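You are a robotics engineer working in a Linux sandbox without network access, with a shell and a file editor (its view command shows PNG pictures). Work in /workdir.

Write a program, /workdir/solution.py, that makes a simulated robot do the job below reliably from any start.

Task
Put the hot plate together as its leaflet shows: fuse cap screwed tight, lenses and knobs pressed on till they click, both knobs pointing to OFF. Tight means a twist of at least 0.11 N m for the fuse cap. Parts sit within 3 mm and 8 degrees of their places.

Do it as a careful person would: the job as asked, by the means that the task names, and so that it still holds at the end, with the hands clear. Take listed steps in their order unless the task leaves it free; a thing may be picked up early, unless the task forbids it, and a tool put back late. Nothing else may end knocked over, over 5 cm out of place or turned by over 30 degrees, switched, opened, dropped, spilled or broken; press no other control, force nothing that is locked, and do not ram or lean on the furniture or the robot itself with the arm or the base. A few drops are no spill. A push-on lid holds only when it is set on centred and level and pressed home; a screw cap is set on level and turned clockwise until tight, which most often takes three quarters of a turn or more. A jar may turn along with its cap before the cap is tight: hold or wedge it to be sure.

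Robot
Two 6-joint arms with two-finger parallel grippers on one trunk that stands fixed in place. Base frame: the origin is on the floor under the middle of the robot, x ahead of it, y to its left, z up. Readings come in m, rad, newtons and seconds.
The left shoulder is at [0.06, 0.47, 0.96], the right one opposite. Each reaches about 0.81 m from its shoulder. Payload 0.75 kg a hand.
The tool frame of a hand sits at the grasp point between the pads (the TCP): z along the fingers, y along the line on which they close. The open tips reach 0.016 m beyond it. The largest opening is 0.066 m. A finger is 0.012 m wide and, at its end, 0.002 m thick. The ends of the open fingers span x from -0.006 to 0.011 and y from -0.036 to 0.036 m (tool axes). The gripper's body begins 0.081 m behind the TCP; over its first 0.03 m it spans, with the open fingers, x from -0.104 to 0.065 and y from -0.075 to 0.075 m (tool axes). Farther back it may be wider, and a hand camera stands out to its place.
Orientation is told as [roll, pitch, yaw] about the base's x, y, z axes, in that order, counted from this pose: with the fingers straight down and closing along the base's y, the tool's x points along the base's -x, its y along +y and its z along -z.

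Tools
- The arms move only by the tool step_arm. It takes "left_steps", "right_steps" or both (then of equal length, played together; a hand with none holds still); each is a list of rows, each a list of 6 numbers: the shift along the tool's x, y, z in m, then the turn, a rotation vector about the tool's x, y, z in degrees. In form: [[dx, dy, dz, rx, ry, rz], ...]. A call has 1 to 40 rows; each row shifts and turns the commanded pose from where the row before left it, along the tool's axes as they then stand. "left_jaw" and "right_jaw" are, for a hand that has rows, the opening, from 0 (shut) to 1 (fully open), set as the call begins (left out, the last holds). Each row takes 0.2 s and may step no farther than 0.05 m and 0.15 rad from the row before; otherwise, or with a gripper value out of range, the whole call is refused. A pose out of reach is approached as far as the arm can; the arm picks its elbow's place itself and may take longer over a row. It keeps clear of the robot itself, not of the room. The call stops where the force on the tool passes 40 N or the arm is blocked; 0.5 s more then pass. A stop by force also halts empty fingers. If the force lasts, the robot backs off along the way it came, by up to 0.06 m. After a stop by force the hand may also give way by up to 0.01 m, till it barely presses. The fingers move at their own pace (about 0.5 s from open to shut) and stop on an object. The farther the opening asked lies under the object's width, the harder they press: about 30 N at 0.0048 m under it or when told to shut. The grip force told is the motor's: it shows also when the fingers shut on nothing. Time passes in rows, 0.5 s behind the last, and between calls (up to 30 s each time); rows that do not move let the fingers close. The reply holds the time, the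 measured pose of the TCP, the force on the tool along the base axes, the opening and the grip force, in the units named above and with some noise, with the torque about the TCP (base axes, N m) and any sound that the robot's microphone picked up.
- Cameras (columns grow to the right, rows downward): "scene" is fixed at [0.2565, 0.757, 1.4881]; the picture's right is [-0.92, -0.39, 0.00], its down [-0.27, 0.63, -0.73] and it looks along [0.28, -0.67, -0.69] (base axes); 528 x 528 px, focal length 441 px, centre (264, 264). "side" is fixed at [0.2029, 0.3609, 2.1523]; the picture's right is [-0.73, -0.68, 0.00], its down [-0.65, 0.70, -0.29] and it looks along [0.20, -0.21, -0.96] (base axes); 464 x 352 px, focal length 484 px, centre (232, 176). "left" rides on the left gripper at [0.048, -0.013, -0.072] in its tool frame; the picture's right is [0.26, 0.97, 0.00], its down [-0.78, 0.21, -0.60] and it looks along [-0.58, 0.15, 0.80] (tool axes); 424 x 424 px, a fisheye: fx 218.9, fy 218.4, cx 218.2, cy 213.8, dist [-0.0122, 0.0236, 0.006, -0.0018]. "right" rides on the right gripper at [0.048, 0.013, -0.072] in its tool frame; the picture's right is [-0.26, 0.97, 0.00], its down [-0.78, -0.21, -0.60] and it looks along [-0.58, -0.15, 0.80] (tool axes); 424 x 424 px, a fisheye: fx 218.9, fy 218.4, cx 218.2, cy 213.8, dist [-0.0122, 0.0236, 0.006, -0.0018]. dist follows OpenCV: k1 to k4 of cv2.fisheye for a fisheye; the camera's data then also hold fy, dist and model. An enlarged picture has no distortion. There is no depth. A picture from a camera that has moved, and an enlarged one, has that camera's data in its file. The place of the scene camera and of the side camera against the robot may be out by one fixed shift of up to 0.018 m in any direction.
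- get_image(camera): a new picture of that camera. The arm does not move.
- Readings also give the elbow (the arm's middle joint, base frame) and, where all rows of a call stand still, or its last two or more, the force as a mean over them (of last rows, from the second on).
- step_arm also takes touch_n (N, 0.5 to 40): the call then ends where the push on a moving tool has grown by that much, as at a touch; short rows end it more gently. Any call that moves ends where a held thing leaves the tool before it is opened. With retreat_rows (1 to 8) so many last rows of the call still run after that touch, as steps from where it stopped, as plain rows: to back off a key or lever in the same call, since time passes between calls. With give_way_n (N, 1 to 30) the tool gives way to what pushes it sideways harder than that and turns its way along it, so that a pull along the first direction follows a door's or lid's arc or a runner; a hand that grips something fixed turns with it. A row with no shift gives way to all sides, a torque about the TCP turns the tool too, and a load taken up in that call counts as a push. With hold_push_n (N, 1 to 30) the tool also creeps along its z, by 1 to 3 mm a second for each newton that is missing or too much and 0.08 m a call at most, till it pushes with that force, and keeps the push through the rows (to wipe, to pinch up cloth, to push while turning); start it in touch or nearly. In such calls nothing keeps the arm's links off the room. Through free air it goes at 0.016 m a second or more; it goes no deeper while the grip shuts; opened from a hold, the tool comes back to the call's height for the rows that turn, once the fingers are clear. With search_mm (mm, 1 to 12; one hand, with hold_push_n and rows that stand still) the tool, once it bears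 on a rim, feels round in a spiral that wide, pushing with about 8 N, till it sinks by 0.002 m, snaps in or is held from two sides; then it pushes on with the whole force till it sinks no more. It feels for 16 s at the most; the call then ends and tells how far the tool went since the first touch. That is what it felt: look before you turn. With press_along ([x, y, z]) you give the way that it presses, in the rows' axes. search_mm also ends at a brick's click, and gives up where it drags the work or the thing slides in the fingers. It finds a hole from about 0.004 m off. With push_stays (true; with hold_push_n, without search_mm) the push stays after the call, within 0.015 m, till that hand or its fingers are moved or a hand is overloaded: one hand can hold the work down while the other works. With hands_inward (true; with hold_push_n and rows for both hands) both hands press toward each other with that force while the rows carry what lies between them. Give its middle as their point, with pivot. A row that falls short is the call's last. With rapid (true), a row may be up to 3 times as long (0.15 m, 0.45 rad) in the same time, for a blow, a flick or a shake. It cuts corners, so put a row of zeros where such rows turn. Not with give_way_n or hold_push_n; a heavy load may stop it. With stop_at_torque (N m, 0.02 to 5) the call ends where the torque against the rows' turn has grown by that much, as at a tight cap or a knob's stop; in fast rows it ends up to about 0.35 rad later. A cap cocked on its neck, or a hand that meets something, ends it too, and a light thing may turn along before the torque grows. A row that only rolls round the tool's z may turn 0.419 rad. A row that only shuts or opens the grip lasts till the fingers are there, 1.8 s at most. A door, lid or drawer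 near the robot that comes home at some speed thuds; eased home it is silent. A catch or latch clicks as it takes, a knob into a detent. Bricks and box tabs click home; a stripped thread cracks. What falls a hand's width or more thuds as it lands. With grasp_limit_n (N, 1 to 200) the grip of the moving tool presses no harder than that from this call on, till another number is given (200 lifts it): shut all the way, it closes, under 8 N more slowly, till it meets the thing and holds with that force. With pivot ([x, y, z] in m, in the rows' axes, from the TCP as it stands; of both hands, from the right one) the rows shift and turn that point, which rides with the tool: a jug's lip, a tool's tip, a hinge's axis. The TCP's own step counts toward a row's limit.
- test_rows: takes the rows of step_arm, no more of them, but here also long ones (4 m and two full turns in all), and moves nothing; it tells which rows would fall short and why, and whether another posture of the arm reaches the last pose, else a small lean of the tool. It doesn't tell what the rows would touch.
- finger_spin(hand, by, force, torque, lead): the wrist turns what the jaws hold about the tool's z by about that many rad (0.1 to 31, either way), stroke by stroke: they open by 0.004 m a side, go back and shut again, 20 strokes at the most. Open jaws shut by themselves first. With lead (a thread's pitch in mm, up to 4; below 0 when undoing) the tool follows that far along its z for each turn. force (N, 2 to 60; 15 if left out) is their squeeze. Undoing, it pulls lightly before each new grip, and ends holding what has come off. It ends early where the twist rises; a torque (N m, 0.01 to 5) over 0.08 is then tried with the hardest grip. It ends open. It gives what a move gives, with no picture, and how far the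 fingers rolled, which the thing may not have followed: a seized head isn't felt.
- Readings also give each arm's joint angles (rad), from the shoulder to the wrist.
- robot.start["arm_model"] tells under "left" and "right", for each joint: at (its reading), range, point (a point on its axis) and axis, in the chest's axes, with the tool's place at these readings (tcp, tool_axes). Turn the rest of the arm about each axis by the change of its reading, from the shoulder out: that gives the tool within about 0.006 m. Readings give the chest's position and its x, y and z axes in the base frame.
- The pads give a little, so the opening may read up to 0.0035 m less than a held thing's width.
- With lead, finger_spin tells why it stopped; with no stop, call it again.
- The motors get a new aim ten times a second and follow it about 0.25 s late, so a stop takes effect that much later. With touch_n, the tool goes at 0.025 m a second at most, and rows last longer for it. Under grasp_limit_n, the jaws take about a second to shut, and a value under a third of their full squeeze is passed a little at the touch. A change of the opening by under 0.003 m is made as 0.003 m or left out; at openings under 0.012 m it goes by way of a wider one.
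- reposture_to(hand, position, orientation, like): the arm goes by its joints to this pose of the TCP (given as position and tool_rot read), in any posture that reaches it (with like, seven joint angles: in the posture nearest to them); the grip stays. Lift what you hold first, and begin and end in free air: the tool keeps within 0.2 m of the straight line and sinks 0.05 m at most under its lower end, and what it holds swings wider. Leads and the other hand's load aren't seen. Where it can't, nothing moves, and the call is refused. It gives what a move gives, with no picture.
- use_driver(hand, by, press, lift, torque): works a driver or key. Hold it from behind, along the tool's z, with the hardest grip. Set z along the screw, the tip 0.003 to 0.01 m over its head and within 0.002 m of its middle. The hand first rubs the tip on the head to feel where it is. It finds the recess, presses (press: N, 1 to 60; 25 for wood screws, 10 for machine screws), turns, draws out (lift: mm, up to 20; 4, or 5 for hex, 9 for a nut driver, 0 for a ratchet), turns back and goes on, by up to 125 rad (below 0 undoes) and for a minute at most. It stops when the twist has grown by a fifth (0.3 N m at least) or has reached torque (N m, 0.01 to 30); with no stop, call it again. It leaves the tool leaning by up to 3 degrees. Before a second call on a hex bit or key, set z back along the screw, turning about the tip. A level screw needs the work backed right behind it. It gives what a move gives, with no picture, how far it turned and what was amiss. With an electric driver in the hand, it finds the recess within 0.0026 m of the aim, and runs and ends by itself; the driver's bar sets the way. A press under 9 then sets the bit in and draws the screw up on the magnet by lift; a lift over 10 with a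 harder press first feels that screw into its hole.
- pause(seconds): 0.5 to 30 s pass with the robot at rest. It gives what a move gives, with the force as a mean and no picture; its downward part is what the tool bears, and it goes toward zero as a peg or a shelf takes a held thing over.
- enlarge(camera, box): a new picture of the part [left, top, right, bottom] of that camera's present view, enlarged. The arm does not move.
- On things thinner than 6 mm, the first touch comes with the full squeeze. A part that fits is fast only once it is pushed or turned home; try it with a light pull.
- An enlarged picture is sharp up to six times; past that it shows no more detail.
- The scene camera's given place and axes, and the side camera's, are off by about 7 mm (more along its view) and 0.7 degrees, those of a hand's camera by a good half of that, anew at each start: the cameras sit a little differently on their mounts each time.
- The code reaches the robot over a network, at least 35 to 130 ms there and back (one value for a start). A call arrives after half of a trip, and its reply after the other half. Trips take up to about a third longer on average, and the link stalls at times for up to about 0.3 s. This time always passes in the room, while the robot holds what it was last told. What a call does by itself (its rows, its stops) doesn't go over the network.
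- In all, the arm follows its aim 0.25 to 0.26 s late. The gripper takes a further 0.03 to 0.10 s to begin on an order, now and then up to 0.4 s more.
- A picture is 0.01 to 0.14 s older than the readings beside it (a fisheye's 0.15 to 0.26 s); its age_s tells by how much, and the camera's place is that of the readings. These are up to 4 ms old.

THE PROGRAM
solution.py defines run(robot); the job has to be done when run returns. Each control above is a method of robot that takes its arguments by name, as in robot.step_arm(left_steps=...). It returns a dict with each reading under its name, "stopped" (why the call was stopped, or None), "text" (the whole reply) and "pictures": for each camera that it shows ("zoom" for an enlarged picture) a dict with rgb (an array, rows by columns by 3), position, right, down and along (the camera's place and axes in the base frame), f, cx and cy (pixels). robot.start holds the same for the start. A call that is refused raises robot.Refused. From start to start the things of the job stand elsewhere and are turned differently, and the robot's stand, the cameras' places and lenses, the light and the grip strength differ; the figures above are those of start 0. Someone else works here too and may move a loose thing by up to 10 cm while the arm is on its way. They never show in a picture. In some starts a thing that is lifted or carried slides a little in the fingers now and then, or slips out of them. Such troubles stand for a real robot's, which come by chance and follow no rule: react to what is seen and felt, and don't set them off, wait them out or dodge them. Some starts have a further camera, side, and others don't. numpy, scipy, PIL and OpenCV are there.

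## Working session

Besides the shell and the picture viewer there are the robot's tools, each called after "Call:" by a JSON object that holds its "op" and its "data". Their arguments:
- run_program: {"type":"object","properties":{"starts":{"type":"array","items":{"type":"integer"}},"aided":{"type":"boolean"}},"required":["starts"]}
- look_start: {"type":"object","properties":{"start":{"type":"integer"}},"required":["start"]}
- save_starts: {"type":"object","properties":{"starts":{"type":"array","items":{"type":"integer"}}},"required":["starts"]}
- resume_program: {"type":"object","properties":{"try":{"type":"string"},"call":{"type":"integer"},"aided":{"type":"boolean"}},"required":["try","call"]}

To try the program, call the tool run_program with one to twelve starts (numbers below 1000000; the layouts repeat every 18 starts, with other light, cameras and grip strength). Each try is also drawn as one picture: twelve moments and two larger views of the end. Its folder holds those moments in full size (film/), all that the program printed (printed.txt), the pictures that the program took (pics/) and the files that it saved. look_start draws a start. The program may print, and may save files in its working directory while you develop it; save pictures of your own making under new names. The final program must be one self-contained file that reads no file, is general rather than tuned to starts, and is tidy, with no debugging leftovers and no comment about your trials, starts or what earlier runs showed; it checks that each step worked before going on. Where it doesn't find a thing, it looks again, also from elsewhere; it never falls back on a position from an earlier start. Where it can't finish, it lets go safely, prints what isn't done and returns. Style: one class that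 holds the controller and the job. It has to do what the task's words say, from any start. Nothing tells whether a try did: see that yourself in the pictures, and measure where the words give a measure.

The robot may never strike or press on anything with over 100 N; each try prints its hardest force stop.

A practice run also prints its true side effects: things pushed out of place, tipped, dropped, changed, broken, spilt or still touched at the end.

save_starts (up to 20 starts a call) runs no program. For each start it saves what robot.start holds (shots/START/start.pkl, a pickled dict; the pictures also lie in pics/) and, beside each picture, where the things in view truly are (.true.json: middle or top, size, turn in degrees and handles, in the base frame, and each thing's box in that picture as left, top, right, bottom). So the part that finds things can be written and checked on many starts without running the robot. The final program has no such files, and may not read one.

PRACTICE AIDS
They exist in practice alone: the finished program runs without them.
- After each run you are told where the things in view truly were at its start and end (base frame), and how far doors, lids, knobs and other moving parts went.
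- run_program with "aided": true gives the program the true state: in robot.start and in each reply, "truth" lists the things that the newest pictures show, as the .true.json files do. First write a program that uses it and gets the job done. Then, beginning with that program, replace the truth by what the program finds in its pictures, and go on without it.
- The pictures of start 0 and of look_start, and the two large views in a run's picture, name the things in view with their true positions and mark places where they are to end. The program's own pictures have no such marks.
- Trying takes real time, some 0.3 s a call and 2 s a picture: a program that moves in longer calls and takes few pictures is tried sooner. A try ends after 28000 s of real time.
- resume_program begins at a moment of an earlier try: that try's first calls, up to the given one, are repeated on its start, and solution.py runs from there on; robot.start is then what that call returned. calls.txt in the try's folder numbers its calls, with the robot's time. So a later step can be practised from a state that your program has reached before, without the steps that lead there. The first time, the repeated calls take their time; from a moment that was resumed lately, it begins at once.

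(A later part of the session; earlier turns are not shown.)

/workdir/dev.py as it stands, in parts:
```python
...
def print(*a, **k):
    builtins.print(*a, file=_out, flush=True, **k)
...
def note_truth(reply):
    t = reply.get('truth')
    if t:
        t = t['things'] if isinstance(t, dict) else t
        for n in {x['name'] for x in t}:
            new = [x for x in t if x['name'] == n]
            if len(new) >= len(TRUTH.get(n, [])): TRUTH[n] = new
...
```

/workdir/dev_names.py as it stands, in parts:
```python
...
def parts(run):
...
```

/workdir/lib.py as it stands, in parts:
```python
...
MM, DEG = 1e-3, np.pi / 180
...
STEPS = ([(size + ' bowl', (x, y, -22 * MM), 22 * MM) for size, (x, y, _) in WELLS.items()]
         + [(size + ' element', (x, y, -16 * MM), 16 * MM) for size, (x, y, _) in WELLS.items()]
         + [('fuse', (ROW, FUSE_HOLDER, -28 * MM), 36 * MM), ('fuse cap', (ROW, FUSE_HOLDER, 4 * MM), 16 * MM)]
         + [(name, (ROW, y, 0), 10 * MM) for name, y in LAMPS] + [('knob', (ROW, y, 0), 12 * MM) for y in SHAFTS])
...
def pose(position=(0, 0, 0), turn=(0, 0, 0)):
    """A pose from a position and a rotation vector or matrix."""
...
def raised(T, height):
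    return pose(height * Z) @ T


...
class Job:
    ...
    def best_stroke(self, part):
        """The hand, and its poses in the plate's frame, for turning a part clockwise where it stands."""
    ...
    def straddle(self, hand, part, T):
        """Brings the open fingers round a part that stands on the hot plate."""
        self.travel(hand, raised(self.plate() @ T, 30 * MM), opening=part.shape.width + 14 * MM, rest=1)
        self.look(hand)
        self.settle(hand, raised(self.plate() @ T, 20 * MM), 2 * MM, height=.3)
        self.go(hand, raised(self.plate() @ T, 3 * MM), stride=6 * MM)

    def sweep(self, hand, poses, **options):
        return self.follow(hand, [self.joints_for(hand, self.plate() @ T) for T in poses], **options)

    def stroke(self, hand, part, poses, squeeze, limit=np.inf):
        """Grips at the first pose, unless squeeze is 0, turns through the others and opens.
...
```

```bash
cd /workdir && cat src/60_job.py && cat src/30_robot.py
```

```text
    # ---------------------------------------------------------------- the job

    def check_seat(self, hand, part, seat):
        """Looks at a part that ought to be at its seat."""
        self.set_opening(hand, max(self.opening(hand), part.shape.width + 14 * MM))
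        view = self.close_look(hand, part, 8 * MM)
        seated = seat if part.shape.large else pose(seat[:3, 3], part.T[:3, :3])
        starts = self.plate() @ np.array([part.T, seated])
        fit = max((self.fit_part(view, part.shape, T, spread_of(T, pose(T[:3, 3]), 1.5, (2, 2, 3))) for T in starts),
                  key=lambda fit: fit.merit)
        self.note(part, fit)
        if fit.share < .4 or part.shape.kind == 'knob' and fit.pointer is None or not self.at_seat(part, seat):
            self.check_place(hand, part)

    def at_seat(self, part, seat):
        miss = gap(part.T, seat)
        return (np.linalg.norm(miss[:2]) < 2.6 * MM and -8 * MM < miss[2] < 3 * MM and part.T[2, 2] > np.cos(6 * DEG)
                and (part.shape.kind != 'element' or abs(miss[5]) < 6 * DEG))

    def next_action(self, part, seat, entry):
        """Does the next thing that a part needs, and looks at the outcome. Tells whether it needed nothing."""
        kind = part.shape.kind
        fast = part.tight or kind in ('lens', 'knob') and self.snapped()
        if not part.merit:
            self.search(part)
        if not (self.at_seat(part, seat) or fast and np.linalg.norm(gap(part.T, seat)[:3]) < 12 * MM):
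            self.sounds, part.turned, part.tight = [], 0., False
            hop = self.next_hop(part, seat)
            self.move(hop, entry if hop.final else 0.)
            if not hop.final:
                return False
            hand = hop.hand
        elif kind in ('lens', 'knob') and not fast:
            hand = self.press_home(part, seat)
        elif kind == 'cap' and not part.tight and part.turned < MOST_TURN:
            hand = self.screw_tight(part, seat)
        elif kind == 'cap' and not part.tight and part.T[2, 3] > seat[2, 3] - 2 * MM:
            raise Failure('the fuse cap turns without drawing down')
        elif kind == 'knob' and abs(np.arctan2(part.T[1, 0], part.T[0, 0])) > 4 * DEG:
            hand = self.turn_to_off(part, seat)
        else:
            return True
        self.check_seat(hand, part, seat)
        return False

    def back_off(self):
        """Brings the hands out of whatever went wrong, and sets down what they hold."""
        for hand, arm in self.arms.items():
            if not arm.parked:
                if arm.held and self.snapped():
                    self.let_go(hand)
                self.lift(hand, 25 * MM)
            if arm.held:
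                self.put_aside(hand)

    def mount(self, name, seat, entry):
        part = max((part for part in self.parts if part.name == name and not part.done),
                   key=lambda part: (part.merit > 0, part.T[1, 3]))
        self.sounds, reason, troubled = [], 'it took too many tries', False
        for _ in range(16):
            try:
                if troubled:
                    self.back_off()
                troubled, part.done = False, self.next_action(part, seat, entry)
            except Setback as setback:
                troubled, reason = True, setback
                print(f'{name}: {setback}')
            if part.done:
                return
        raise Failure(f'{name}: {reason}')

    def withdraw(self):
        """Sets down what the hands hold and takes them clear of the work."""
        for hand, arm in self.arms.items():
            for action in (self.back_off, lambda: self.park(hand)):
                try:
                    if not arm.parked:
                        action()
                except Setback as setback:
                    print(f'{hand} hand: {setback}')

    def run(self):
        try:
            self.survey()
            for name, place, entry in STEPS:
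                self.mount(name, pose(place), entry)
            print('The hot plate is put together.')
        except Exception as reason:  # whatever went wrong, the hands have to let go and get clear
            print(f'Stopped ({reason}). Not done:', ', '.join(part.name for part in self.parts if not part.done))
        self.withdraw()


class Setback(Exception):
    """A step did not work out as planned."""


class Failure(Exception):
    """The job cannot be finished."""


class Job:
    """The controller of both arms and the assembly job."""

    def __init__(self, robot):
        self.robot, self.reading, self.located, self.surveyed = robot, robot.start, False, False
        self.arms = {hand: self.make_arm(hand, 4 + 21 * k) for k, hand in enumerate(HANDS)}
        # Filter state: the plate's x, y, z, yaw; for each arm its joint offsets (6), its sag (3),
        # its camera's seat (6) and what these leave unexplained at the present pose (6).
        self.local_spread = np.r_[[.7 * MM] * 3, [.12 * DEG] * 3]
        spread = np.r_[np.array([1, 1.2, 1.2, 2.5, 2.5, 2.5, .5, .5, .5]) * DEG,
                       [3.5 * MM] * 3, [.4 * DEG] * 3, self.local_spread]
        self.state = np.zeros(46)
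        self.cov = np.diag(np.r_[.02, .02, .02, 4 * DEG, spread, spread] ** 2)
        self.doubt = self.cov.copy()  # what may be called into question when a picture surprises
        self.random = np.random.default_rng(0)
        self.shapes, self.bench = make_shapes(), np.eye(4)  # the furniture's pose in the plate's frame
        self.sounds, self.wood = [], .36
        # A part's T is its pose in the plate's frame; its merit tells how well it was seen there (0: not at all).
        # With hint, T is the first place to look for it: for the fuse, the ring on the parts board.
        self.parts = [Record(name=name, shape=self.shapes[name], T=pose([*FUSE_RING, BOARD]), hint=name == 'fuse',
                             merit=0., tried=[], turned=0., tight=False, done=False) for name, _, _ in STEPS]

    # ---------------------------------------------------------------- where things truly are

    def make_arm(self, hand, first):
        start = self.robot.start
        model = start['arm_model'][hand]
        shoulder, elbow, wrist = np.array(model['point'])[[1, 3, 5]]
        upper = elbow - shoulder
        q = np.array(model['at'])[JOINTS]
        arm = Record(shoulder=shoulder + np.round(start['chest position'], 3),
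                     sense=np.sign(model['axis'][0][2]), limits=np.array(model['range'])[JOINTS],
                     links=[np.linalg.norm(v) for v in (upper, wrist - elbow, model['tcp'] - wrist)],
                     crank=np.arctan2(upper @ np.cross(model['axis'][1], Z), upper[2]) - q[1],
                     q=q, aim=q.copy(), slack=PLAY / 2, held=None, parked=False,
                     offsets=slice(first, first + 6), sag=slice(first + 6, first + 9),
                     seat=slice(first + 9, first + 15), local=slice(first + 15, first + 21))
        arm.camera = inverse(arm_forward(arm, q)) @ make_view(start['pictures'][hand]).T
        return arm

    def plate(self, state=None):
        state = self.state if state is None else state
        return pose(state[:3], state[3] * Z)

    def joint_errors(self, arm, q, state):
        lean = np.sin([q[1] + arm.crank, q[1] + q[2], q[1] + q[2] + q[4]])
        errors = state[arm.offsets].copy()
        errors[[1, 2, 4]] += state[arm.sag] * np.cumsum(lean[::-1])[::-1] / [3, 2, 1]
        return errors

    def tool(self, hand, state=None):
        """The tool's true pose."""
        arm, state = self.arms[hand], self.state if state is None else state
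        return nudge(arm_forward(arm, arm.q + self.joint_errors(arm, arm.q, state)), state[arm.local])

    def camera(self, hand, state=None):
        arm, state = self.arms[hand], self.state if state is None else state
        return self.tool(hand, state) @ nudge(arm.camera, state[arm.seat])

    def joints_for(self, hand, T):
        """The joint readings at which the tool truly is at T."""
        arm = self.arms[hand]
        q = arm_inverse(arm, nudge(T, -self.state[arm.local]))
        return q - self.joint_errors(arm, q, self.state)

    def place_of(self, part):
        for hand, arm in self.arms.items():
            if arm.held is part:
                return self.tool(hand) @ part.in_hand
        return self.plate() @ part.T

    def floor_under(self, points):
        """The height of the table, the parts board or the hot plate under points of the plate's frame."""
        on_board = np.all(abs(carry(inverse(self.bench), points)[..., :2] - BOARD_MIDDLE) < BOARD_HALF, -1)
        return np.where(np.all(abs(points[..., :2]) < PLATE_HALF, -1), 0, np.where(on_board, BOARD, TABLE))

    def inset(self, points):
        """How far points of the plate's frame lie behind the table's front edge."""
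        return carry(inverse(self.bench), points)[..., 0] - TABLE_FRONT

    def opening(self, hand):
        return self.reading[hand + '_grip_width']

    # ---------------------------------------------------------------- moving

    def read_joints(self, hand, reply):
        """The joint readings, refined by the finer reading of the tool's pose."""
        arm, q = self.arms[hand], np.array(reply[hand + '_joint angles'])[JOINTS]
        turn = Rotation.from_euler('xyz', reply[hand + '_tool_rot']).as_matrix() * [-1, 1, -1]
        weight = np.array([5., 5, 5, 1, 1, 1])
        J = weight[:, None] * sensitivity(lambda q: arm_forward(arm, q), q)
        miss = weight * gap(pose(reply[hand + '_position'], turn), arm_forward(arm, q))
        return q + np.linalg.solve(J.T @ J + np.eye(6), J.T @ miss)

    def take_reading(self, reply):
        self.reading = reply
        self.sounds += str(reply.get('heard', '')).replace(',', ' ').split()
        for hand, arm in self.arms.items():
            q = self.read_joints(hand, reply)
            travel = gap(arm_forward(arm, q), arm_forward(arm, arm.q))
            keep = np.exp(-np.linalg.norm(travel * [1, 1, 1, .15, .15, .15]) / .2)
            self.state[arm.local] *= keep
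            self.cov[arm.local] *= keep
            self.cov[:, arm.local] *= keep
            self.cov[arm.local, arm.local] += np.diag(self.local_spread ** 2 * (1 - keep ** 2))
            arm.q = q

    def play(self, hand, aims, opening=None, rest=0, **options):
        """Sends the arm through joint aims. Tells whether it got through them all."""
        arm, rows = self.arms[hand], []
        before, aimed = arm.q, arm.aim
        aims = [np.r_[aim[:2], max(aim[2], arm.crank + LEAST_BEND / 2), aim[3:]] for aim in aims]
        for start, end in zip([arm.aim, *aims], aims):
            step = gap(arm_forward(arm, end), arm_forward(arm, start))
            cuts = int(max(np.linalg.norm(step[:3]) / .047, np.linalg.norm(step[3:]) / .14)) + 1
            poses = [arm_forward(arm, q) for q in np.linspace(start, end, cuts + 1)]
            rows += [(gap(inverse(a) @ b, np.eye(4)) / [1, 1, 1, DEG, DEG, DEG]).tolist()
                     for a, b in zip(poses, poses[1:])]
            arm.aim, arm.slack = end, np.clip(arm.slack - (end - start), 0, PLAY)
        rows += [[0.] * 6] * rest
        if opening is not None:
            options[hand + '_jaw'] = float(np.clip(opening / FULL_OPENING, 0, 1))
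        for first in range(0, len(rows), 40):
            try:
                reply = self.robot.step_arm(**{hand + '_steps': rows[first:first + 40]}, **options)
            except self.robot.Refused as refusal:
                self.tare(hand)
                raise Setback(f'a move was refused ({refusal})') from refusal
            self.take_reading(reply)
            stopped = reply['stopped'] or any('out of reach' in key for key in reply)
            if stopped:
                arm.aim, arm.slack = arm.q.copy(), PLAY / 2
            if arm.held and self.opening(hand) < max(.4 * arm.held.shape.width, arm.held.shape.width - 4.5 * MM):
                self.lose(hand)
            if stopped:
                return False
        if len(aims) == 1:
            moved = (arm.q - before) * ((arm.q - before) * (arm.aim - aimed) >= 0)
            arm.slack = np.where(moved > .002, 0, np.where(moved < -.002, PLAY, arm.slack))
        return True

    def lose(self, hand):
        """Notes that a hand's part has slipped out, and where it may have fallen."""
        part = self.arms[hand].held
        part.T, part.merit, part.hint = inverse(self.plate()) @ self.place_of(part), 0., True
        part.T[2, 3] = min(part.T[2, 3], self.floor_under(part.T[:3, 3]))
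        self.arms[hand].held = None
        raise Setback('it slipped out of the fingers')

    def follow(self, hand, path, least=0., **options):
        """Leads the joints along a path of readings, taking up their dead bands at each turn."""
        arm = self.arms[hand]
        aims, aim, slack = [], arm.aim, arm.slack
        for ahead in np.diff([arm.q, *path], axis=0):
            moving = abs(ahead) > least + 1e-4
            taken = moving * np.where(ahead > 0, slack, slack - PLAY)
            aim, slack = aim + moving * ahead + taken, slack - taken
            aims.append(aim)
        return self.play(hand, aims, **options)

    def straight(self, hand, start, end, stride=.03):
        """The path on which the tool goes straight from start to end."""
        step = gap(end, start)
        cuts = int(max(np.linalg.norm(step[:3]) / stride, np.linalg.norm(step[3:]) / .1)) + 1
        return [self.joints_for(hand, nudge(start, step * (k + 1) / cuts)) for k in range(cuts)]

    def go(self, hand, T, stride=.03, **options):
        return self.follow(hand, self.straight(hand, self.tool(hand), T, stride), **options)

    def lifted(self, hand, T, level):
        """T, raised till the gripper and what it holds are above level."""
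        held = self.arms[hand].held
        points = [*tool_points(FULL_OPENING)] + ([carry(held.in_hand, held.shape.hull)] if held else [])
        return raised(T, max(0., level - carry(T, np.vstack(points))[:, 2].min()))

    def travel(self, hand, T, **options):
        """Goes up, swings over everything and comes down to T; the other hand makes way."""
        arm = self.arms[hand]
        for other in HANDS:
            if other != hand and not self.arms[other].parked:
                self.park(other)
        arm.parked = False
        level = self.state[2] + self.ground()[0].max() + 18 * MM if self.located else .9
        here = self.tool(hand)
        start, end = self.lifted(hand, here, level), self.lifted(hand, T, level)
        first, last = self.joints_for(hand, start), self.joints_for(hand, end)
        path = self.straight(hand, here, start)
        cuts = int(np.max(abs(last - first) / [.055, .07, .1, .12, .12, .12])) + 1
        for t in np.arange(1, cuts + 1) / cuts:
            q = first + t * (last - first)
            over = arm_forward(arm, q + self.joint_errors(arm, q, self.state))
            over[2, 3] = start[2, 3] + t * (end[2, 3] - start[2, 3])
            q[:5] = np.r_[self.joints_for(hand, self.lifted(hand, over, level))[:3], q[3:5]]
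            q[2] = max(q[2], min(first[2], last[2], .6))
            path.append(q)
        path[-1:] = [last] + self.straight(hand, end, T)
        if not self.follow(hand, path, **options):
            raise Setback('the arm was stopped on its way')
        self.tare(hand)

    def tare(self, hand):
        """Notes that the hand hangs free, so that pushes can be reckoned from here."""
        arm = self.arms[hand]
        arm.aim = arm.q + PLAY / 2 - arm.slack

    def park(self, hand):
        self.arms[hand].parked = True
        others = {other: arm.parked for other, arm in self.arms.items()}
        for arm in self.arms.values():
            arm.parked = True
        self.travel(hand, leaning([.33, .47 * HANDS[hand], 1.02], 0, 0))
        for other, parked in others.items():
            self.arms[other].parked = parked

    def settle(self, hand, T, tolerance=1 * MM, point=TIP, height=1.):
        """Creeps up on T till a point of the tool is within tolerance of its place, or nearly so."""
        for slack in np.r_[1, 1, 1, np.linspace(1.2, 2.4, 7)]:
            miss = carry(T, point) - carry(self.tool(hand), point)
            askew = np.linalg.norm(gap(T, self.tool(hand))[3:])
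            if np.linalg.norm(miss * [1, 1, height]) < slack * tolerance and askew < slack * 1.2 * DEG:
                return
            self.go(hand, T, least=FINE)
        raise Setback('the hand does not get to its place')

    def set_opening(self, hand, opening, **options):
        self.play(hand, [], opening, rest=1, **options)

    # ---------------------------------------------------------------- looking

    def hidden_pixels(self, hand, view):
        """The pixels that the hand's own fingers may hide."""
        mask = np.zeros(view.rgb.shape[:2], np.uint8)
        tool = self.tool(hand)
        for side in (-1, 1):
            for near, far in zip(FINGER, FINGER[1:]):
                cuts = np.linspace(near, far, 4)
                for pair in zip(cuts, cuts[1:]):
                    cover(mask, view, carry(tool, [[x, side * (self.opening(hand) / 2 + y), z]
                                                   for z, low, high, thick in pair
                                                   for x in (low, high) for y in (0, thick)]))
        doubt = np.sqrt(np.diag(self.cov)[self.arms[hand].seat][:3].max())
        size = 2 * int(min(view.f[0] * (doubt + .3 * MM) / .09, 40) + 1) + 1
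        mask = cv2.dilate(mask, cv2.getStructuringElement(cv2.MORPH_ELLIPSE, (size, size)))
        if view.dist is not None:
            rows, columns = np.indices(mask.shape)
            mask[np.hypot(columns - view.c[0], rows - view.c[1]) > 1.1 * view.f[0]] = 1
        return mask.astype(np.float32)

    def picture(self, hand, about=None, radius=.03):
        """A picture from a hand's camera; with about, enlarged to a ball round that point."""
        if about is None:
            view = make_view(self.robot.get_image(camera=hand)['pictures'][hand])
        else:
            wide = make_view(self.robot.start['pictures'][hand])
            wide.T, size = self.camera(hand), wide.rgb.shape[0]
            half = np.clip(wide.f[0] * radius / np.linalg.norm(about - wide.T[:3, 3]), size / 12, size / 3)
            middle = np.clip(project(wide, about), half, size - half)
            box = np.round(np.r_[middle - half, middle + half]).astype(int).tolist()
            view = make_view(self.robot.enlarge(camera=hand, box=box)['pictures']['zoom'])
        view.hand, view.T = hand, self.camera(hand)
        view.hidden = self.hidden_pixels(hand, view)
        return view

    def absorb(self, jacobian, step, information):
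        """Kalman update by a measured nudge of a pose. A great surprise loosens the filter first."""
        def weight():
            return np.linalg.solve(information @ jacobian @ self.cov @ jacobian.T + np.eye(6), information)

        for _ in range(4):
            if step @ weight() @ step < 25:
                break
            self.cov = self.cov + .03 * self.doubt
        gain = self.cov @ jacobian.T @ weight()
        self.state = self.state + gain @ step
        self.cov = self.cov - gain @ jacobian @ self.cov
        self.cov = (self.cov + self.cov.T) / 2

    def match(self, view, body, edges, tries=12, **options):
        """Fits a body's edges to a picture, beginning at the pose body(state) that the filter expects.

        While the fit is poor, it is tried again from places round about.
        """
        def relative(state):
            return inverse(self.camera(view.hand, state)) @ body(state) @ inverse(expected)

        expected = inverse(self.camera(view.hand)) @ body(self.state)
        jacobian, edges = sensitivity(relative, self.state), carry_edges(expected, edges)
        own, image, best = altered(view, T=np.eye(4)), paleness(view.rgb), None
        for count in range(tries):
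            prior = jacobian @ (self.cov + count * .02 * self.doubt) @ jacobian.T
            prior += np.diag(np.r_[[.3 * MM] * 3, [.05 * DEG] * 3] ** 2)
            step = min(count, 1) * np.linalg.cholesky(prior) @ self.random.normal(0, .7, 6)
            if count % 2:
                step = .3 * step + best.step
            fit = fit_outline(own, image, lambda T: carry_edges(T, edges), np.eye(4), prior, step, **options)
            if best is None or fit.agree > 1.1 * best.agree + 3:
                best = fit
            if best.share > .8:
                break
        best.good, best.update = best.share > .65, (jacobian, best.measured, best.information)
        return best

    def match_plate(self, view, tries=12):
        hidden = view.hidden.copy()
        mounted = [part.name for part in self.parts if part.done]
        for part in self.parts:
            if part.merit and self.floor_under(part.T[:3, 3]) == 0 or part is self.arms[view.hand].held:
                cover(hidden, view, carry(self.place_of(part), part.shape.hull))
        return self.match(altered(view, hidden=hidden), self.plate, plate_edges(mounted), tries)

    def match_fingers(self, hand):
        """Tells the filter where the camera sees its own fingertips."""
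        view = self.picture(hand, carry(self.tool(hand), [4 * MM, 0, 8 * MM]), 24 * MM)
        view.hidden = 0 * view.hidden
        fit = self.match(view, lambda state: self.tool(hand, state), finger_edges(hand, self.opening(hand)),
                         coarse=True, least=15, finest=3.)
        if fit.good and fit.seen > 50:
            self.absorb(*fit.update)
            return True
        return False

    def look(self, hand):
        """A picture whose pose, and with it the filter, is set right by the hot plate in it."""
        view, before = self.picture(hand), self.plate()
        match = self.match_plate(view)
        if match.good:
            self.absorb(*match.update)
        elif match.seen > 150 and match.share < .35:
            self.find_plate(view)
        if self.surveyed:  # where the hot plate has slid, the rest has stayed behind
            before[2, 3] = self.state[2]
            back = inverse(self.plate()) @ before
            for part in self.parts:
                part.T = back @ part.T if self.floor_under(part.T[:3, 3]) < 0 else part.T
            self.bench = back @ self.bench
        view.T = self.camera(hand)
        return view

    def find_plate(self, view):
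        """Searches a whole picture for the hot plate, which is not known yet or has been shifted."""
        state, cov, tried = self.state.copy(), self.cov.copy(), []
        for k in (0, 1, 3):
            self.cov[k] = self.cov[:, k] = self.doubt[k]
        for guess in plate_guesses(view, [state[2]] if self.located else np.arange(.72, .91, .03)):
            self.state[:4] = guess
            tried.append((self.match_plate(view, 4), guess))
        match, self.state[:4] = max(tried, key=lambda t: t[0].agree)
        if match.agree < max(120, .72 * match.seen):
            self.state, self.cov = state, cov
            return False
        self.absorb(*match.update)
        self.located = True
        return True
```

```bash
cd /workdir && cat e15.py mkres.py t38.py t40.py; cat runs/033_start53/printed.txt
```

```text
def cap(j,tag):
    note_truth(j.robot.get_image(camera='scene')); x=TRUTH['fuse cap'][0]; f=TRUTH.get('cartridge fuse',[{}])[0]
    builtins.print(tag,'yaw',x['yaw'],x['centre'],x['foot_top_z'],'tilt',x['tilt'],j.sounds)
def body(j):
    part=j.parts[5]; seat=pose(STEPS[5][1]); cap(j,'begin')
    part.T=raised(seat,-3*MM); hand,poses=j.best_stroke(part); j.straddle(hand,part,poses[0])
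    for k in range(3):
        t=j.stroke(hand,part,poses[:7],200); cap(j,f'hard {np.round(t,2)}'); j.sweep(hand,poses[:6][::-1])
    for k in range(3):
        j.sweep(hand,poses[:7]); t=j.stroke(hand,part,poses[:7][::-1],200); cap(j,f'undo {np.round(t,2)}')
        t=j.stroke(hand,part,poses,200); cap(j,f'redo {np.round(t,2)}'); j.sweep(hand,poses[::-1])
# mkres.py run picture-index body.py -> solution.py that resumes with the Job as logged at that picture
import sys,pickle,base64,zlib,subprocess
from logs import *
d=load(sys.argv[1]); e=d['log'][int(sys.argv[2])]
c=[c for c in d['calls'] if c['reply']['clock']<=e['clock']][-1]
start={k:v for k,v in d['start'].items() if k!='truth'}
start['pictures']={h:{**start['pictures'][h],'rgb':0*start['pictures'][h]['rgb']} for h in HANDS}
def plain(o):
    if isinstance(o,np.ndarray): return o.tolist() if o.ndim<3 else list(o.shape)
    if isinstance(o,dict): return {k:plain(v) for k,v in o.items()}
    if isinstance(o,(list,tuple)): return [plain(v) for v in o]
    return o.item() if isinstance(o,np.generic) else o
S=plain(dict(start=start,state=e['state'],cov=e['cov'],parts=e['parts'],hand=e['hand'],reply=c['reply'],arms={h:c[h] for h in HANDS}))
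src='SAVED=%r\n'%S+'''
class Proxy:
    def __init__(s,r): s.r=r; s.start=SAVED['start']
    def __getattr__(s,n): return getattr(s.r,n)
def run(robot):
    for p in SAVED['start']['pictures'].values(): p['rgb']=np.zeros(p['rgb'],np.uint8)
    j=Job(Proxy(robot)); j.state,j.cov=np.array(SAVED['state']),np.array(SAVED['cov']); j.located=j.surveyed=True; j.reading=SAVED['reply']; j.doubt[2,2]=0
    for h,a in j.arms.items():
        a.aim,a.q=map(np.array,SAVED['arms'][h]); a.parked=h!=SAVED['hand']; j.doubt[a.offsets]=j.doubt[a.sag]=j.doubt[a.seat]=0; j.doubt[a.local]*=16
    for p,(n,T,m,dn) in zip(j.parts,SAVED['parts']): p.T,p.merit,p.done=np.array(T),m,dn
    try: body(j)
    except Exception: print(traceback.format_exc()); builtins.print('CRASH', traceback.format_exc()[-300:])
    finally: save_log(j)
'''+open(sys.argv[3]).read()
open('tmp/res.py','w').write(src); subprocess.run(['./build.sh','tmp/res.py']); print('clock',e['clock'])
from logs import *
import sys,glob,re
for run in sorted(glob.glob('runs/02[578]_*')):
    try: d=load(run)
    except Exception: continue
    ys=[]
    for e in d['log']:
        if e['tag'] in('fuse cap','red lens') and e.get('truth'):
            t=e['truth']; t=t['things'] if isinstance(t,dict) else t
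            for x in t:
                if x['name']=='fuse cap' and x['foot_top_z'][0]>.805 and x['foot_top_z'][0]<.818: ys.append((x['yaw'],x['foot_top_z'][0]))
    if not ys: print(run,'none'); continue
    y=np.array(ys)[:,0]; dy=-((np.diff(y)+200)%360-200)
    t=open(run+'/out.txt').read(); b=t[t.index('===== fuse cap'):]
    print(run[5:], re.findall(r'final tilt \d+ > (\d+)',b)[0],'total',dy.sum(),[int(v) for v in dy if v],re.findall(r'\|\d+N[-\d ]+',b)[-5:])
from logs import *
import sys,glob,re
for run in sorted(glob.glob('runs/02[578]_*')):
    try: d=load(run)
    except Exception: continue
    ys=[]
    for e in d['log']:
        if e['tag'] in('fuse cap','red lens') and e.get('truth'):
            t=e['truth']; t=t['things'] if isinstance(t,dict) else t
            for x in t:
                if x['name']=='fuse cap' and .805<x['foot_top_z'][0]<.85:
                    s=(x['yaw'],round((x['foot_top_z'][0]-.812)*1e3,1),x['tilt'])
                    if not ys or ys[-1]!=s: ys.append(s)
                    last=x
    if ys: print(run[5:],' '.join('%.0f/%.1f/%.0f'%s for s in ys))
print(last)
begin yaw 81.0 [0.411, -0.024, 0.825] [0.812, 0.837] tilt 0 []
hard [0.32 0.47] yaw 81.0 [0.41, -0.024, 0.825] [0.812, 0.837] tilt 0 []
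hard [0.28 0.45] yaw 81.0 [0.41, -0.024, 0.825] [0.812, 0.837] tilt 0 []
hard [0.32 0.43] yaw 81.0 [0.41, -0.024, 0.825] [0.812, 0.837] tilt 0 []
undo [-0.03 -0.  ] yaw 141.0 [0.41, -0.024, 0.825] [0.813, 0.838] tilt 0 []
redo [-0.03  0.19  0.41  0.55] yaw 83.0 [0.41, -0.024, 0.825] [0.812, 0.837] tilt 0 []
undo [ 0.01 -0.06] yaw 142.0 [0.41, -0.024, 0.825] [0.813, 0.838] tilt 0 []
redo [-0.03 -0.04  0.44  0.51] yaw 82.0 [0.41, -0.024, 0.825] [0.812, 0.837] tilt 0 []
undo [-0.   -0.05] yaw 141.0 [0.41, -0.024, 0.825] [0.813, 0.838] tilt 0 []
redo [-0.01  0.25  0.49  0.54] yaw 82.0 [0.41, -0.024, 0.825] [0.812, 0.837] tilt 0 []
```

```bash
cd /workdir && timeout 550 python3 t40.py; cat dev.py | head -120
```

```text
025_start50 -75/35.0/1 -75/25.0/3 -74/4.0/0 164/4.0/0 42/3.0/0 -79/2.0/0 162/2.0/0 49/1.0/0 -71/0.0/0 -75/0.0/0
025_start53 83/29.0/2 83/4.0/0 -39/4.0/0 -159/3.0/0 81/2.0/0 -39/2.0/0 -160/1.0/0 81/0.0/0
025_start56 -48/23.0/0 -49/4.0/0 -139/4.0/0 130/3.0/0 51/3.0/0 -37/2.0/0 -128/2.0/0 148/1.0/0 59/1.0/0 -33/0.0/0 -122/0.0/0 -138/0.0/0
025_start57 79/25.0/0 76/4.0/0 -37/4.0/0 -147/3.0/0 107/3.0/0 -4/2.0/0 -98/1.0/0 154/1.0/0 45/0.0/0 44/0.0/0
025_start65 71/27.0/0 71/4.0/0 -49/4.0/0 -169/3.0/0 71/2.0/0 -50/2.0/0 -170/1.0/0 70/0.0/0 -18/0.0/0
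027_start30 -119/21.0/3 -125/4.0/0 113/4.0/0 -8/3.0/0 -129/2.0/0 110/2.0/0 -10/1.0/0 -130/0.0/0 147/0.0/0
027_start46 177/36.0/0 177/23.0/0 175/4.0/0 55/4.0/0 -66/3.0/0 -179/2.0/0 64/2.0/0 -52/1.0/0 -171/0.0/0 159/0.0/0
027_start53 80/35.0/1 81/25.0/3 81/4.0/0 -40/4.0/0 -160/3.0/0 81/2.0/0 -39/2.0/0 -159/1.0/0 81/0.0/0 -22/0.0/0
027_start58 19/37.0/1 19/24.0/0 19/4.0/0 -102/4.0/0 134/3.0/0 13/2.0/0 -107/2.0/0 132/1.0/0 12/0.0/0 -71/0.0/0
028_start72 -12/26.0/1 -12/4.0/0 -131/4.0/0 109/3.0/0 -10/2.0/0 -130/2.0/0 110/1.0/0 -10/0.0/0 -102/0.0/0
028_start74 -35/26.0/0 -36/29.0/1 23/-2.0/26 25/-3.0/27 22/4.0/0 -69/4.0/0 -152/3.0/0 118/3.0/0 27/2.0/0 -62/2.0/0 -152/1.0/0 117/1.0/0 32/0.0/0 -59/0.0/0 -60/0.0/0
028_start75 79/33.0/1 78/24.0/0 67/4.0/0 -41/4.0/0 -153/3.0/0 97/3.0/0 -12/2.0/0 -126/1.0/0 128/1.0/0 17/0.0/0 -37/0.0/0
028_start77 -103/33.0/0 -103/26.0/0 -108/4.0/0 132/4.0/0 10/3.0/0 -109/2.0/0 129/2.0/0 10/1.0/0 -110/0.0/0 163/0.0/0
028_start79 -81/26.0/0 -82/-2.0/26 -78/24.0/3 -79/4.0/0 161/4.0/0 41/3.0/0 -78/2.0/0 162/2.0/0 42/1.0/0 -76/0.0/0 -169/0.0/0
028_start83 131/30.0/1 131/4.0/0 10/4.0/0 -109/3.0/0 161/2.0/0 40/2.0/0 -80/1.0/0 160/0.0/0 42/0.0/0
028_start87 -40/21.0/2 -40/4.0/0 -160/4.0/0 80/3.0/0 -40/2.0/0 -159/2.0/0 82/1.0/0 -38/0.0/0 -128/0.0/0
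{'name': 'fuse cap', 'centre': [0.46, -0.024, 0.824], 'size': [0.027, 0.027, 0.025], 'yaw': -128.0, 'tilt': 0, 'foot_top_z': [0.812, 0.837]}


# ---- dev hooks
import pickle, time
np.set_printoptions(precision=3, suppress=True, linewidth=200)
LOG = []
def _wrap():
    om = Job.match_plate
    def match_plate(self, view, *a):
        m = om(self, view, *a)
        if m.agree > getattr(view, 'match', [-1])[0]: view.match = (m.agree, m.seen, np.round(m.step[:3] / MM, 1).tolist(), np.round(m.step[3:] / DEG, 2).tolist())
        return m
    Job.match_plate = match_plate
    omv = globals()['make_view']
    def mv(p):
        v = omv(p); v.raw = p; return v
    globals()['make_view'] = mv
    op = Job.picture
    def picture(self, hand, *a, **k):
        v = op(self, hand, *a, **k)
        e = dict(view=v, hand=hand, opening=self.opening(hand), tag=getattr(self, 'tag', ''), clock=self.reading['clock'],
                 q={h: a.q.copy() for h, a in self.arms.items()}, state=self.state.copy(), cov=self.cov.astype(np.float32), mounted=[p.name for p in self.parts if p.done], parts=[(p.name,p.T.copy(),p.merit,p.done) for p in self.parts], truth=self.reading.get('truth'))
        v.index = len(LOG); LOG.append(e)
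        if len(LOG) > 12: pack(LOG[-12])
        return v
    Job.picture = picture
    ol = Job.look
    def look(self, hand, *a, **k):
        v = ol(self, hand, *a, **k); LOG[-1].update(after=self.state.copy(), tools={h: self.tool(h) for h in HANDS}, plate=self.plate())
        if getattr(self, 'verbose', 0): print('look', v.index, hand, v.match)
        return v
    Job.look = look
_wrap()
def pack(e):
    if 'view' in e:
        v = e.pop('view'); e['raw'] = dict(v.raw); e['raw']['rgb'] = cv2.imencode('.png', v.raw['rgb'])[1]; e['T'] = v.T; e['match'] = getattr(v, 'match', None)
        e['hidden'] = np.packbits(v.hidden > 0)
def save_log(job):
    import resource
    for e in LOG: pack(e)
    out = LOG; print('peak MB', resource.getrusage(resource.RUSAGE_SELF).ru_maxrss // 1024, 'cpu', round(time.process_time()))
    pickle.dump(dict(log=out, calls=CALLS, start=dict(job.robot.start), state=job.state, cov=job.cov), open('log.pkl', 'wb'))
import builtins, traceback
_out = open('out.txt', 'w')
def print(*a, **k):
    builtins.print(*a, file=_out, flush=True, **k)
def run(robot):
    j = Job(robot)
    try: body(j)
    except Exception:
        print(traceback.format_exc()); builtins.print('CRASH', traceback.format_exc()[-300:])
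    finally: save_log(j)
TRUTH = {}
def _truth():
    ot = Job.take_reading
    def take_reading(self, reply):
        ot(self, reply); note_truth(reply)
    Job.take_reading = take_reading
_truth()
def note_truth(reply):
    t = reply.get('truth')
    if t:
        t = t['things'] if isinstance(t, dict) else t
        for n in {x['name'] for x in t}:
            new = [x for x in t if x['name'] == n]
            if len(new) >= len(TRUTH.get(n, [])): TRUTH[n] = new
def truth(j, name, k=0, fresh=False):
    """(foot position in the filter's frame, yaw, tilt)"""
    if fresh: note_truth(j.robot.get_image(camera='scene'))
    if not TRUTH: note_truth(j.robot.start)
    P = TRUTH['hot plate'][0]; x = sorted(TRUTH[name], key=lambda x: -x['centre'][1])[k]
    o = np.array([P['centre'][0], P['centre'][1], .812])
    return carry(j.plate(), np.array([x['centre'][0], x['centre'][1], x['foot_top_z'][0]]) - o), (x['yaw'] + 90) * DEG + j.state[3], x['tilt'], x
def bearing(j, h, p): d = np.asarray(p) - j.arms[h].shoulder; return np.arctan2(d[1], d[0])
def survey(j, hands=tuple(HANDS), full=True):
    note_truth(j.robot.start)
    for h in hands:
        s = HANDS[h]
        j.travel(h, leaning([.40, .14 * s, 1.05], -25 * DEG * s, 15 * DEG), rest=1); j.tag = 'first'
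        if h == hands[0]: print('plate', j.find_plate(j.picture(h)), j.state[:4])
        else: j.look(h)
        j.tag = 'survey'; P = j.plate()
        for x, y, z, hd, tl in ((-.2, .1, .13, 5, 15), (-.2, .3, .16, 0, 15), (-.06, .3, .16, -20, 25), (-.1, .16, .12, -80, 20)):
            j.travel(h, P @ leaning([x, y * s, z], hd * DEG * s, tl * DEG), rest=1); j.look(h)
        j.travel(h, P @ leaning([-.09, .05 * s, .045], -45 * s * DEG, 25 * DEG), rest=1, opening=.033); j.look(h); j.tag = 'tips'
        a = j.arms[h]; b = j.state[a.seat].copy(); print(h, 'fingers', j.match_fingers(h), b * 1e3, j.state[a.seat] * 1e3)
    j.tag = ''
NAMES = {'large chrome bowl': 'large bowl', 'small chrome bowl': 'small bowl', 'large heating element': 'large element', 'small heating element': 'small element', 'cartridge fuse': 'fuse', 'fuse cap': 'fuse cap', 'red lamp lens': 'red lens', 'green lamp lens': 'green lens', 'control knob': 'knob'}
def true_parts(j):
    P = TRUTH['hot plate'][0]['centre']; o = np.array([P[0] - .0012, P[1], .812]); parts = []
    for n, xs in TRUTH.items():
        if n in NAMES:
            for x in xs:
                s = j.shapes[NAMES[n]]; R = pose(turn=(x['yaw'] + 90) * DEG * Z) @ pose(turn=(x['tilt'] if x['tilt'] > 60 else 0) * DEG * X)
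                c = (s.hull.max(0) + s.hull.min(0)) / 2 if s.kind != 'element' else np.array([.0167, 0, .018])
                parts.append(Record(name=NAMES[n], shape=s, T=pose(np.array(x['centre']) - o) @ R @ pose(-c), done=False, true=x))
    return parts
def say_truth(j, name):
    note_truth(j.robot.get_image(camera='scene'))
    P = TRUTH['hot plate'][0]['centre']; o = np.array([P[0] - .0012, P[1], .812])
    for n, xs in TRUTH.items():
        if NAMES.get(n) == name:
            for x in [x for x in xs if x['foot_top_z'][1] > .8] or xs: print('   TRUE', name, ((np.array(x['centre']) - o) * 1e3).round(1), 'foot', round((x['foot_top_z'][0] - .812) * 1e3, 1), 'top', round((x['foot_top_z'][1] - .812) * 1e3, 1), 'yaw', x['yaw'] + 90, 'tilt', x['tilt'], {k: v for k, v in x.items() if k not in ('name', 'centre', 'size', 'yaw', 'tilt', 'foot_top_z', 'box')})
def mm(g): return np.r_[g[:3] / MM, g[3:] / DEG].round(1)
def _fits():
    def mark(self, view, shape, f, T=None):
        if hasattr(view, 'index'):
            e = LOG[view.index]; name = [n for n, s in self.shapes.items() if s is shape][0]
            if f.merit >= e.get('best', -9): e['best'] = f.merit; e['marks'] = [(project(view, part_edges(shape, f.T, view)[0]), (0, 255, 0) if f.sure else (255, 0, 255))]; e['note'] = f'{name} {f.share:.2f}'
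            e.setdefault('fits', []).append(dict(name=name, start=T, T=f.T, tool=self.tool(view.hand), plate=self.plate(), held=self.arms[view.hand].held is not None))
            return name
    of, ob = Job.fit_part, Job.best_fit
    def fit_part(self, view, shape, T, prior):
        f = of(self, view, shape, T, prior)
        if not getattr(self, 'inbest', 0):
            mark(self, view, shape, f, T)
            if getattr(self, 'fitverbose', 0): print(f'    fit #{view.index} {f.share:.2f}', *mm(gap(f.T, T)))
            self.lastfits = getattr(self, 'lastfits', [])[-20:] + [(view.index, f)]
        return f
    def best_fit(self, view, shape, middle, expected=None):
```

```bash
cd /workdir && sed -n 1,64p src/15_shapes.py && cat > e16.py <<'EOF'
def cap(j,tag):
    note_truth(j.robot.get_image(camera='scene')); x=TRUTH['fuse cap'][0]; f=TRUTH.get('cartridge fuse',[{}])[0]
    builtins.print(tag,'yaw',x['yaw'],x['centre'],x['foot_top_z'],'tilt',x['tilt'],j.sounds,'fuse',f.get('centre'),f.get('yaw'),f.get('tilt'))
def body(j):
    part=j.parts[5]; seat=pose(STEPS[5][1]); cap(j,'begin')
    part.T=raised(seat,-2*MM); hand,poses=j.best_stroke(part); j.straddle(hand,part,poses[0])
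    for k in range(9):
        j.sweep(hand,poses); t=j.stroke(hand,part,raised(poses[::-1],1.2*MM),22); cap(j,f'undo {np.round(t,2)}')
    for k in range(9):
        t=j.stroke(hand,part,poses,30,.25); cap(j,f'redo {np.round(t,2)}'); j.sweep(hand,poses[:3*len(t)][::-1])
EOF
python3 mkres.py 025_start53 96 e16.py
```

```text
def make_shape(kind, profile, rims, grips, tilts, **more):
    """A part's model, in mm about its own z: its half section and the circles that show as edges.

    Each of grips is (offset along the closing line, height, depth between the fingers,
    share of a leaning fingertip's dip by which it is raised, cost).
    """
    profile = np.array(profile, float)
    solid = np.zeros((int(profile[:, 0].max() * 10) + 12, int(profile[:, 1].max() * 10) + 12), np.uint8)
    cv2.fillPoly(solid, [np.round(profile[:, ::-1] * 10).astype(np.int32) + [4, 0]], 1)
    headings = np.arange(0, 360, 10) * DEG
    grasps = [[[leaning((height + share * 5 * abs(np.sin(tilt * DEG))) * MM * Z, heading, tilt * DEG)
                @ pose(np.array([0, offset, depth]) * MM - TIP) for heading in headings]
               for tilt in tilts] for offset, height, depth, share, _ in grips]
    radius, height = profile.max(0) * MM
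    hull = np.vstack([ring(r, z, 16)[0] for r, z in cv2.convexHull(profile.astype(np.float32))[:, 0] * MM])
    return Record(**{**dict(kind=kind, profile=profile * MM, rims=np.array(rims) * MM, radius=radius, height=height,
                            solid=cv2.erode(solid, np.ones((5, 5), np.uint8)), grasps=np.array(grasps), hull=hull,
                            blocks=[hull], middle=height / 2 * Z, keyed=False, size=None, colour='grey', look=kind,
                            large=radius > 30 * MM, unease=np.array(grips)[:, 4, None, None]), **more})


def bowl_shape(size):
    r = WELLS[size][2] / MM + 12
    wall = np.stack([ring(radius * MM, 32 * MM)[0] for radius in (r - 4, r)], 1)
    blocks = [ring(r * MM, 24 * MM)[0], *np.concatenate([wall, np.roll(wall, 1, 0)], 1)]
    return make_shape('bowl', [(12, 0), (r - 25, 0), (r - 13.5, 22), (r, 22), (r, 31), (r - 1, 32), (r - 3, 32),
                               (r - 4, 24), (r - 15.4, 24), (r - 25.9, 2), (12, 2)],
                      [(r, 31), (r - 15.4, 24), (r - 25.9, 2), (12, 2)],
                      [(r - 1.8, 28, 3, 1, 0), (1.8 - r, 28, 3, 1, 0)], range(-30, 46, 5),
                      width=4 * MM, size=size, blocks=blocks, look='disc')


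def element_shape(size):
    r = WELLS[size][2] / MM + 12
    hull = np.vstack([ring(r - 8, 18, 16)[0], ring(r - 8, 34, 16)[0],
                      [(r + x, y, z) for x in (7.5, 27.5) for y in (-17, 17) for z in (19, 34)],
                      [(r + 18, y, 2) for y in (-11, 11)]]) * MM
    turns, pitch = {'large': (3, 10 * MM), 'small': (2, 9 * MM)}[size]
    return make_shape('element', [(0, 18), (r, 18), (r, 34), (0, 34)], [], [(0, 30, 3, 1, 0)], range(-30, 46, 5),
                      width=25 * MM, size=size, keyed=True, hull=hull, blocks=[hull], turns=turns, pitch=pitch,
                      look='disc', middle=np.array([15, 0, 28]) * MM, pins=np.array([r + 18, 0, 2]) * MM)


def make_shapes():
    any_tilt = range(-180, 180, 5)
    lens = make_shape('lens', [(0, 11), (4.5, 11), (4.5, .8), (5.35, 0), (8, 0), (8, 13.5), (6, 14.65), (3, 15.65),
                               (0, 16)],
                      [(8, 13.5), (8, 0), (5.35, 0), (4.5, .8)], [(0, 8.5, 3, 0, 0), (0, 11, 2, 0, .4)],
                      any_tilt, width=16 * MM)
    fuse = make_shape('fuse', [(0, 0), (4.1, 0), (5, 1), (5, 8), (4.7, 8), (4.7, 40), (5, 40), (5, 47), (4.1, 48),
                               (0, 48)],
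                      [(5, 1), (5, 47)], [(0, 42, 1.5, 0, 0)], any_tilt, width=9.5 * MM)
    cap = make_shape('cap', [(0, 20), (9.5, 20), (9.5, 0), (13.45, 0), (13.45, 24), (12.5, 25), (0, 25)],
                     [(13.45, 0), (13.45, 24), (10, 0)], [(0, 15, 6, 0, 0)], any_tilt, width=26.5 * MM, look='knob')
    knob = make_shape('knob', [(0, 0), (19, 0), (19, 4), (14.1, 4), (14.1, 19.5), (12.6, 22), (0, 22)],
                      [(19, 0), (19, 4), (14.1, 4.1), (14.1, 19.5), (12.6, 22)], [(0, 13, 4, 0, 0)], any_tilt,
                      width=27.5 * MM, keyed=True)
    return {**{size + ' bowl': bowl_shape(size) for size in WELLS},
            **{size + ' element': element_shape(size) for size in WELLS},
            **{colour + ' lens': altered(lens, colour=colour, look=colour) for colour in ('red', 'green')},
            'fuse': fuse, 'fuse cap': cap, 'knob': knob}

clock 605.5
```

Call:
{"op": "resume_program", "data": {"try": "025_start53", "call": 374, "aided": true}}

```text
start 53: the program ran to its end; ended at 916 s after 197 calls; force stops 0; side effects: none; picture: runs/034_start53/film.png
truly, at the start (base frame, m): large chrome bowl middle [0.38, 0.27, 0.768], turned -90.0 degrees; large heating element middle [0.558, 0.27, 0.77], turned -90.0 degrees; small chrome bowl middle [0.38, -0.36, 0.768], turned -90.0 degrees; small heating element middle [0.55, -0.375, 0.77], turned 117.0 degrees; cartridge fuse middle [0.327, -0.025, 0.776], turned -90.0 degrees; control knob middle [0.329, 0.15, 0.763], turned -65.0 degrees; control knob middle [0.311, -0.245, 0.763], turned 127.0 degrees; red lamp lens middle [0.286, -0.014, 0.748], turned 0.0 degrees; red lamp lens middle [0.3, 0.019, 0.76], turned 167.0 degrees; green lamp lens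 middle [0.297, -0.05, 0.76], turned 57.0 degrees; fuse cap middle [0.302, -0.189, 0.764], turned 76.0 degrees; hot plate middle [0.512, -0.045, 0.788], turned -90.0 degrees; hot plate parts board middle [0.475, -0.045, 0.755], turned -90.0 degrees
truly, at the end (base frame, m): large chrome bowl middle [0.523, 0.052, 0.806], turned -60.0 degrees; large heating element middle [0.539, 0.051, 0.814], turned -89.0 degrees; small chrome bowl middle [0.524, -0.149, 0.806], turned -80.0 degrees; small heating element middle [0.541, -0.148, 0.814], turned -90.0 degrees; control knob middle [0.33, 0.151, 0.763], turned -65.0 degrees; control knob middle [0.312, -0.244, 0.763], turned 127.0 degrees; red lamp lens middle [0.286, -0.014, 0.748], turned 0.0 degrees; red lamp lens middle [0.301, 0.02, 0.76], turned 167.0 degrees; green lamp lens middle [0.298, -0.049, 0.76], turned 57.0 degrees; fuse cap middle [0.41, -0.024, 0.825], turned 63.0 degrees; hot plate middle [0.511, -0.045, 0.788], turned -90.0 degrees; hot plate parts board middle [0.476, -0.044, 0.755], turned -90.0 degrees; folded teal t-shirt middle [0.485, 0.485, 0.771], turned -89.0 degrees; folded teal t-shirt middle [0.495, 0.489, 0.75], turned -91.0 degrees; yellow towel middle [0.767, -0.221, 0.766], its own corners [[0.714, -0.111, 0.778], [0.736, -0.174, 0.745], [0.72, -0.301, 0.768], [0.876, -0.196, 0.778]], 22% lying open; blue enamel dish middle [0.765, -0.24, 0.757], turned -90.0 degrees
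begin yaw 81.0 [0.411, -0.024, 0.825] [0.812, 0.837] tilt 0 [] fuse None None None
undo [-0.05  0.01  0.01 -0.01] yaw -159.0 [0.41, -0.024, 0.825] [0.813, 0.838] tilt 0 [] fuse None None None
undo [-0.07  0.01 -0.02  0.03] yaw -39.0 [0.411, -0.024, 0.826] [0.814, 0.839] tilt 0 [] fuse None None None
undo [-0.03  0.03  0.03  0.02] yaw 81.0 [0.41, -0.024, 0.827] [0.814, 0.839] tilt 0 [] fuse None None None
undo [-0.01 -0.03  0.05 -0.02] yaw -160.0 [0.41, -0.024, 0.827] [0.815, 0.84] tilt 0 [] fuse None None None
undo [-0.01 -0.02  0.02  0.  ] yaw -40.0 [0.411, -0.024, 0.828] [0.816, 0.841] tilt 0 [] fuse None None None
undo [-0.03  0.02 -0.04  0.02] yaw 80.0 [0.411, -0.024, 0.829] [0.816, 0.841] tilt 0 [] fuse None None None
undo [-0.04  0.03  0.05  0.03] yaw -160.0 [0.411, -0.023, 0.829] [0.816, 0.841] tilt 0 [] fuse None None None
undo [ 0.02  0.    0.02 -0.03] yaw -40.0 [0.411, -0.023, 0.829] [0.816, 0.841] tilt 0 [] fuse None None None
undo [-0.04 -0.02  0.07  0.04] yaw 79.0 [0.411, -0.023, 0.829] [0.816, 0.841] tilt 0 [] fuse None None None
redo [ 0.01 -0.05 -0.01  0.01] yaw -40.0 [0.411, -0.023, 0.828] [0.816, 0.841] tilt 0 [] fuse None None None
redo [-0.02 -0.03  0.01  0.02] yaw -159.0 [0.411, -0.023, 0.828] [0.815, 0.84] tilt 0 [] fuse None None None
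redo [ 0.02 -0.06  0.04  0.04] yaw 81.0 [0.411, -0.023, 0.827] [0.814, 0.839] tilt 0 [] fuse None None None
redo [0.04 0.01 0.02 0.05] yaw -39.0 [0.41, -0.024, 0.826] [0.814, 0.839] tilt 0 [] fuse None None None
redo [ 0.03  0.01 -0.01  0.04] yaw -160.0 [0.41, -0.024, 0.826] [0.813, 0.838] tilt 0 [] fuse None None None
redo [-0.02 -0.03  0.02  0.12] yaw 80.0 [0.41, -0.024, 0.825] [0.812, 0.837] tilt 0 [] fuse None None None
redo [0.4] yaw 64.0 [0.41, -0.024, 0.825] [0.812, 0.837] tilt 0 [] fuse None None None
redo [0.4] yaw 63.0 [0.41, -0.024, 0.825] [0.812, 0.837] tilt 0 [] fuse None None None
redo [0.34] yaw 63.0 [0.41, -0.024, 0.825] [0.812, 0.837] tilt 0 [] fuse None None None
```

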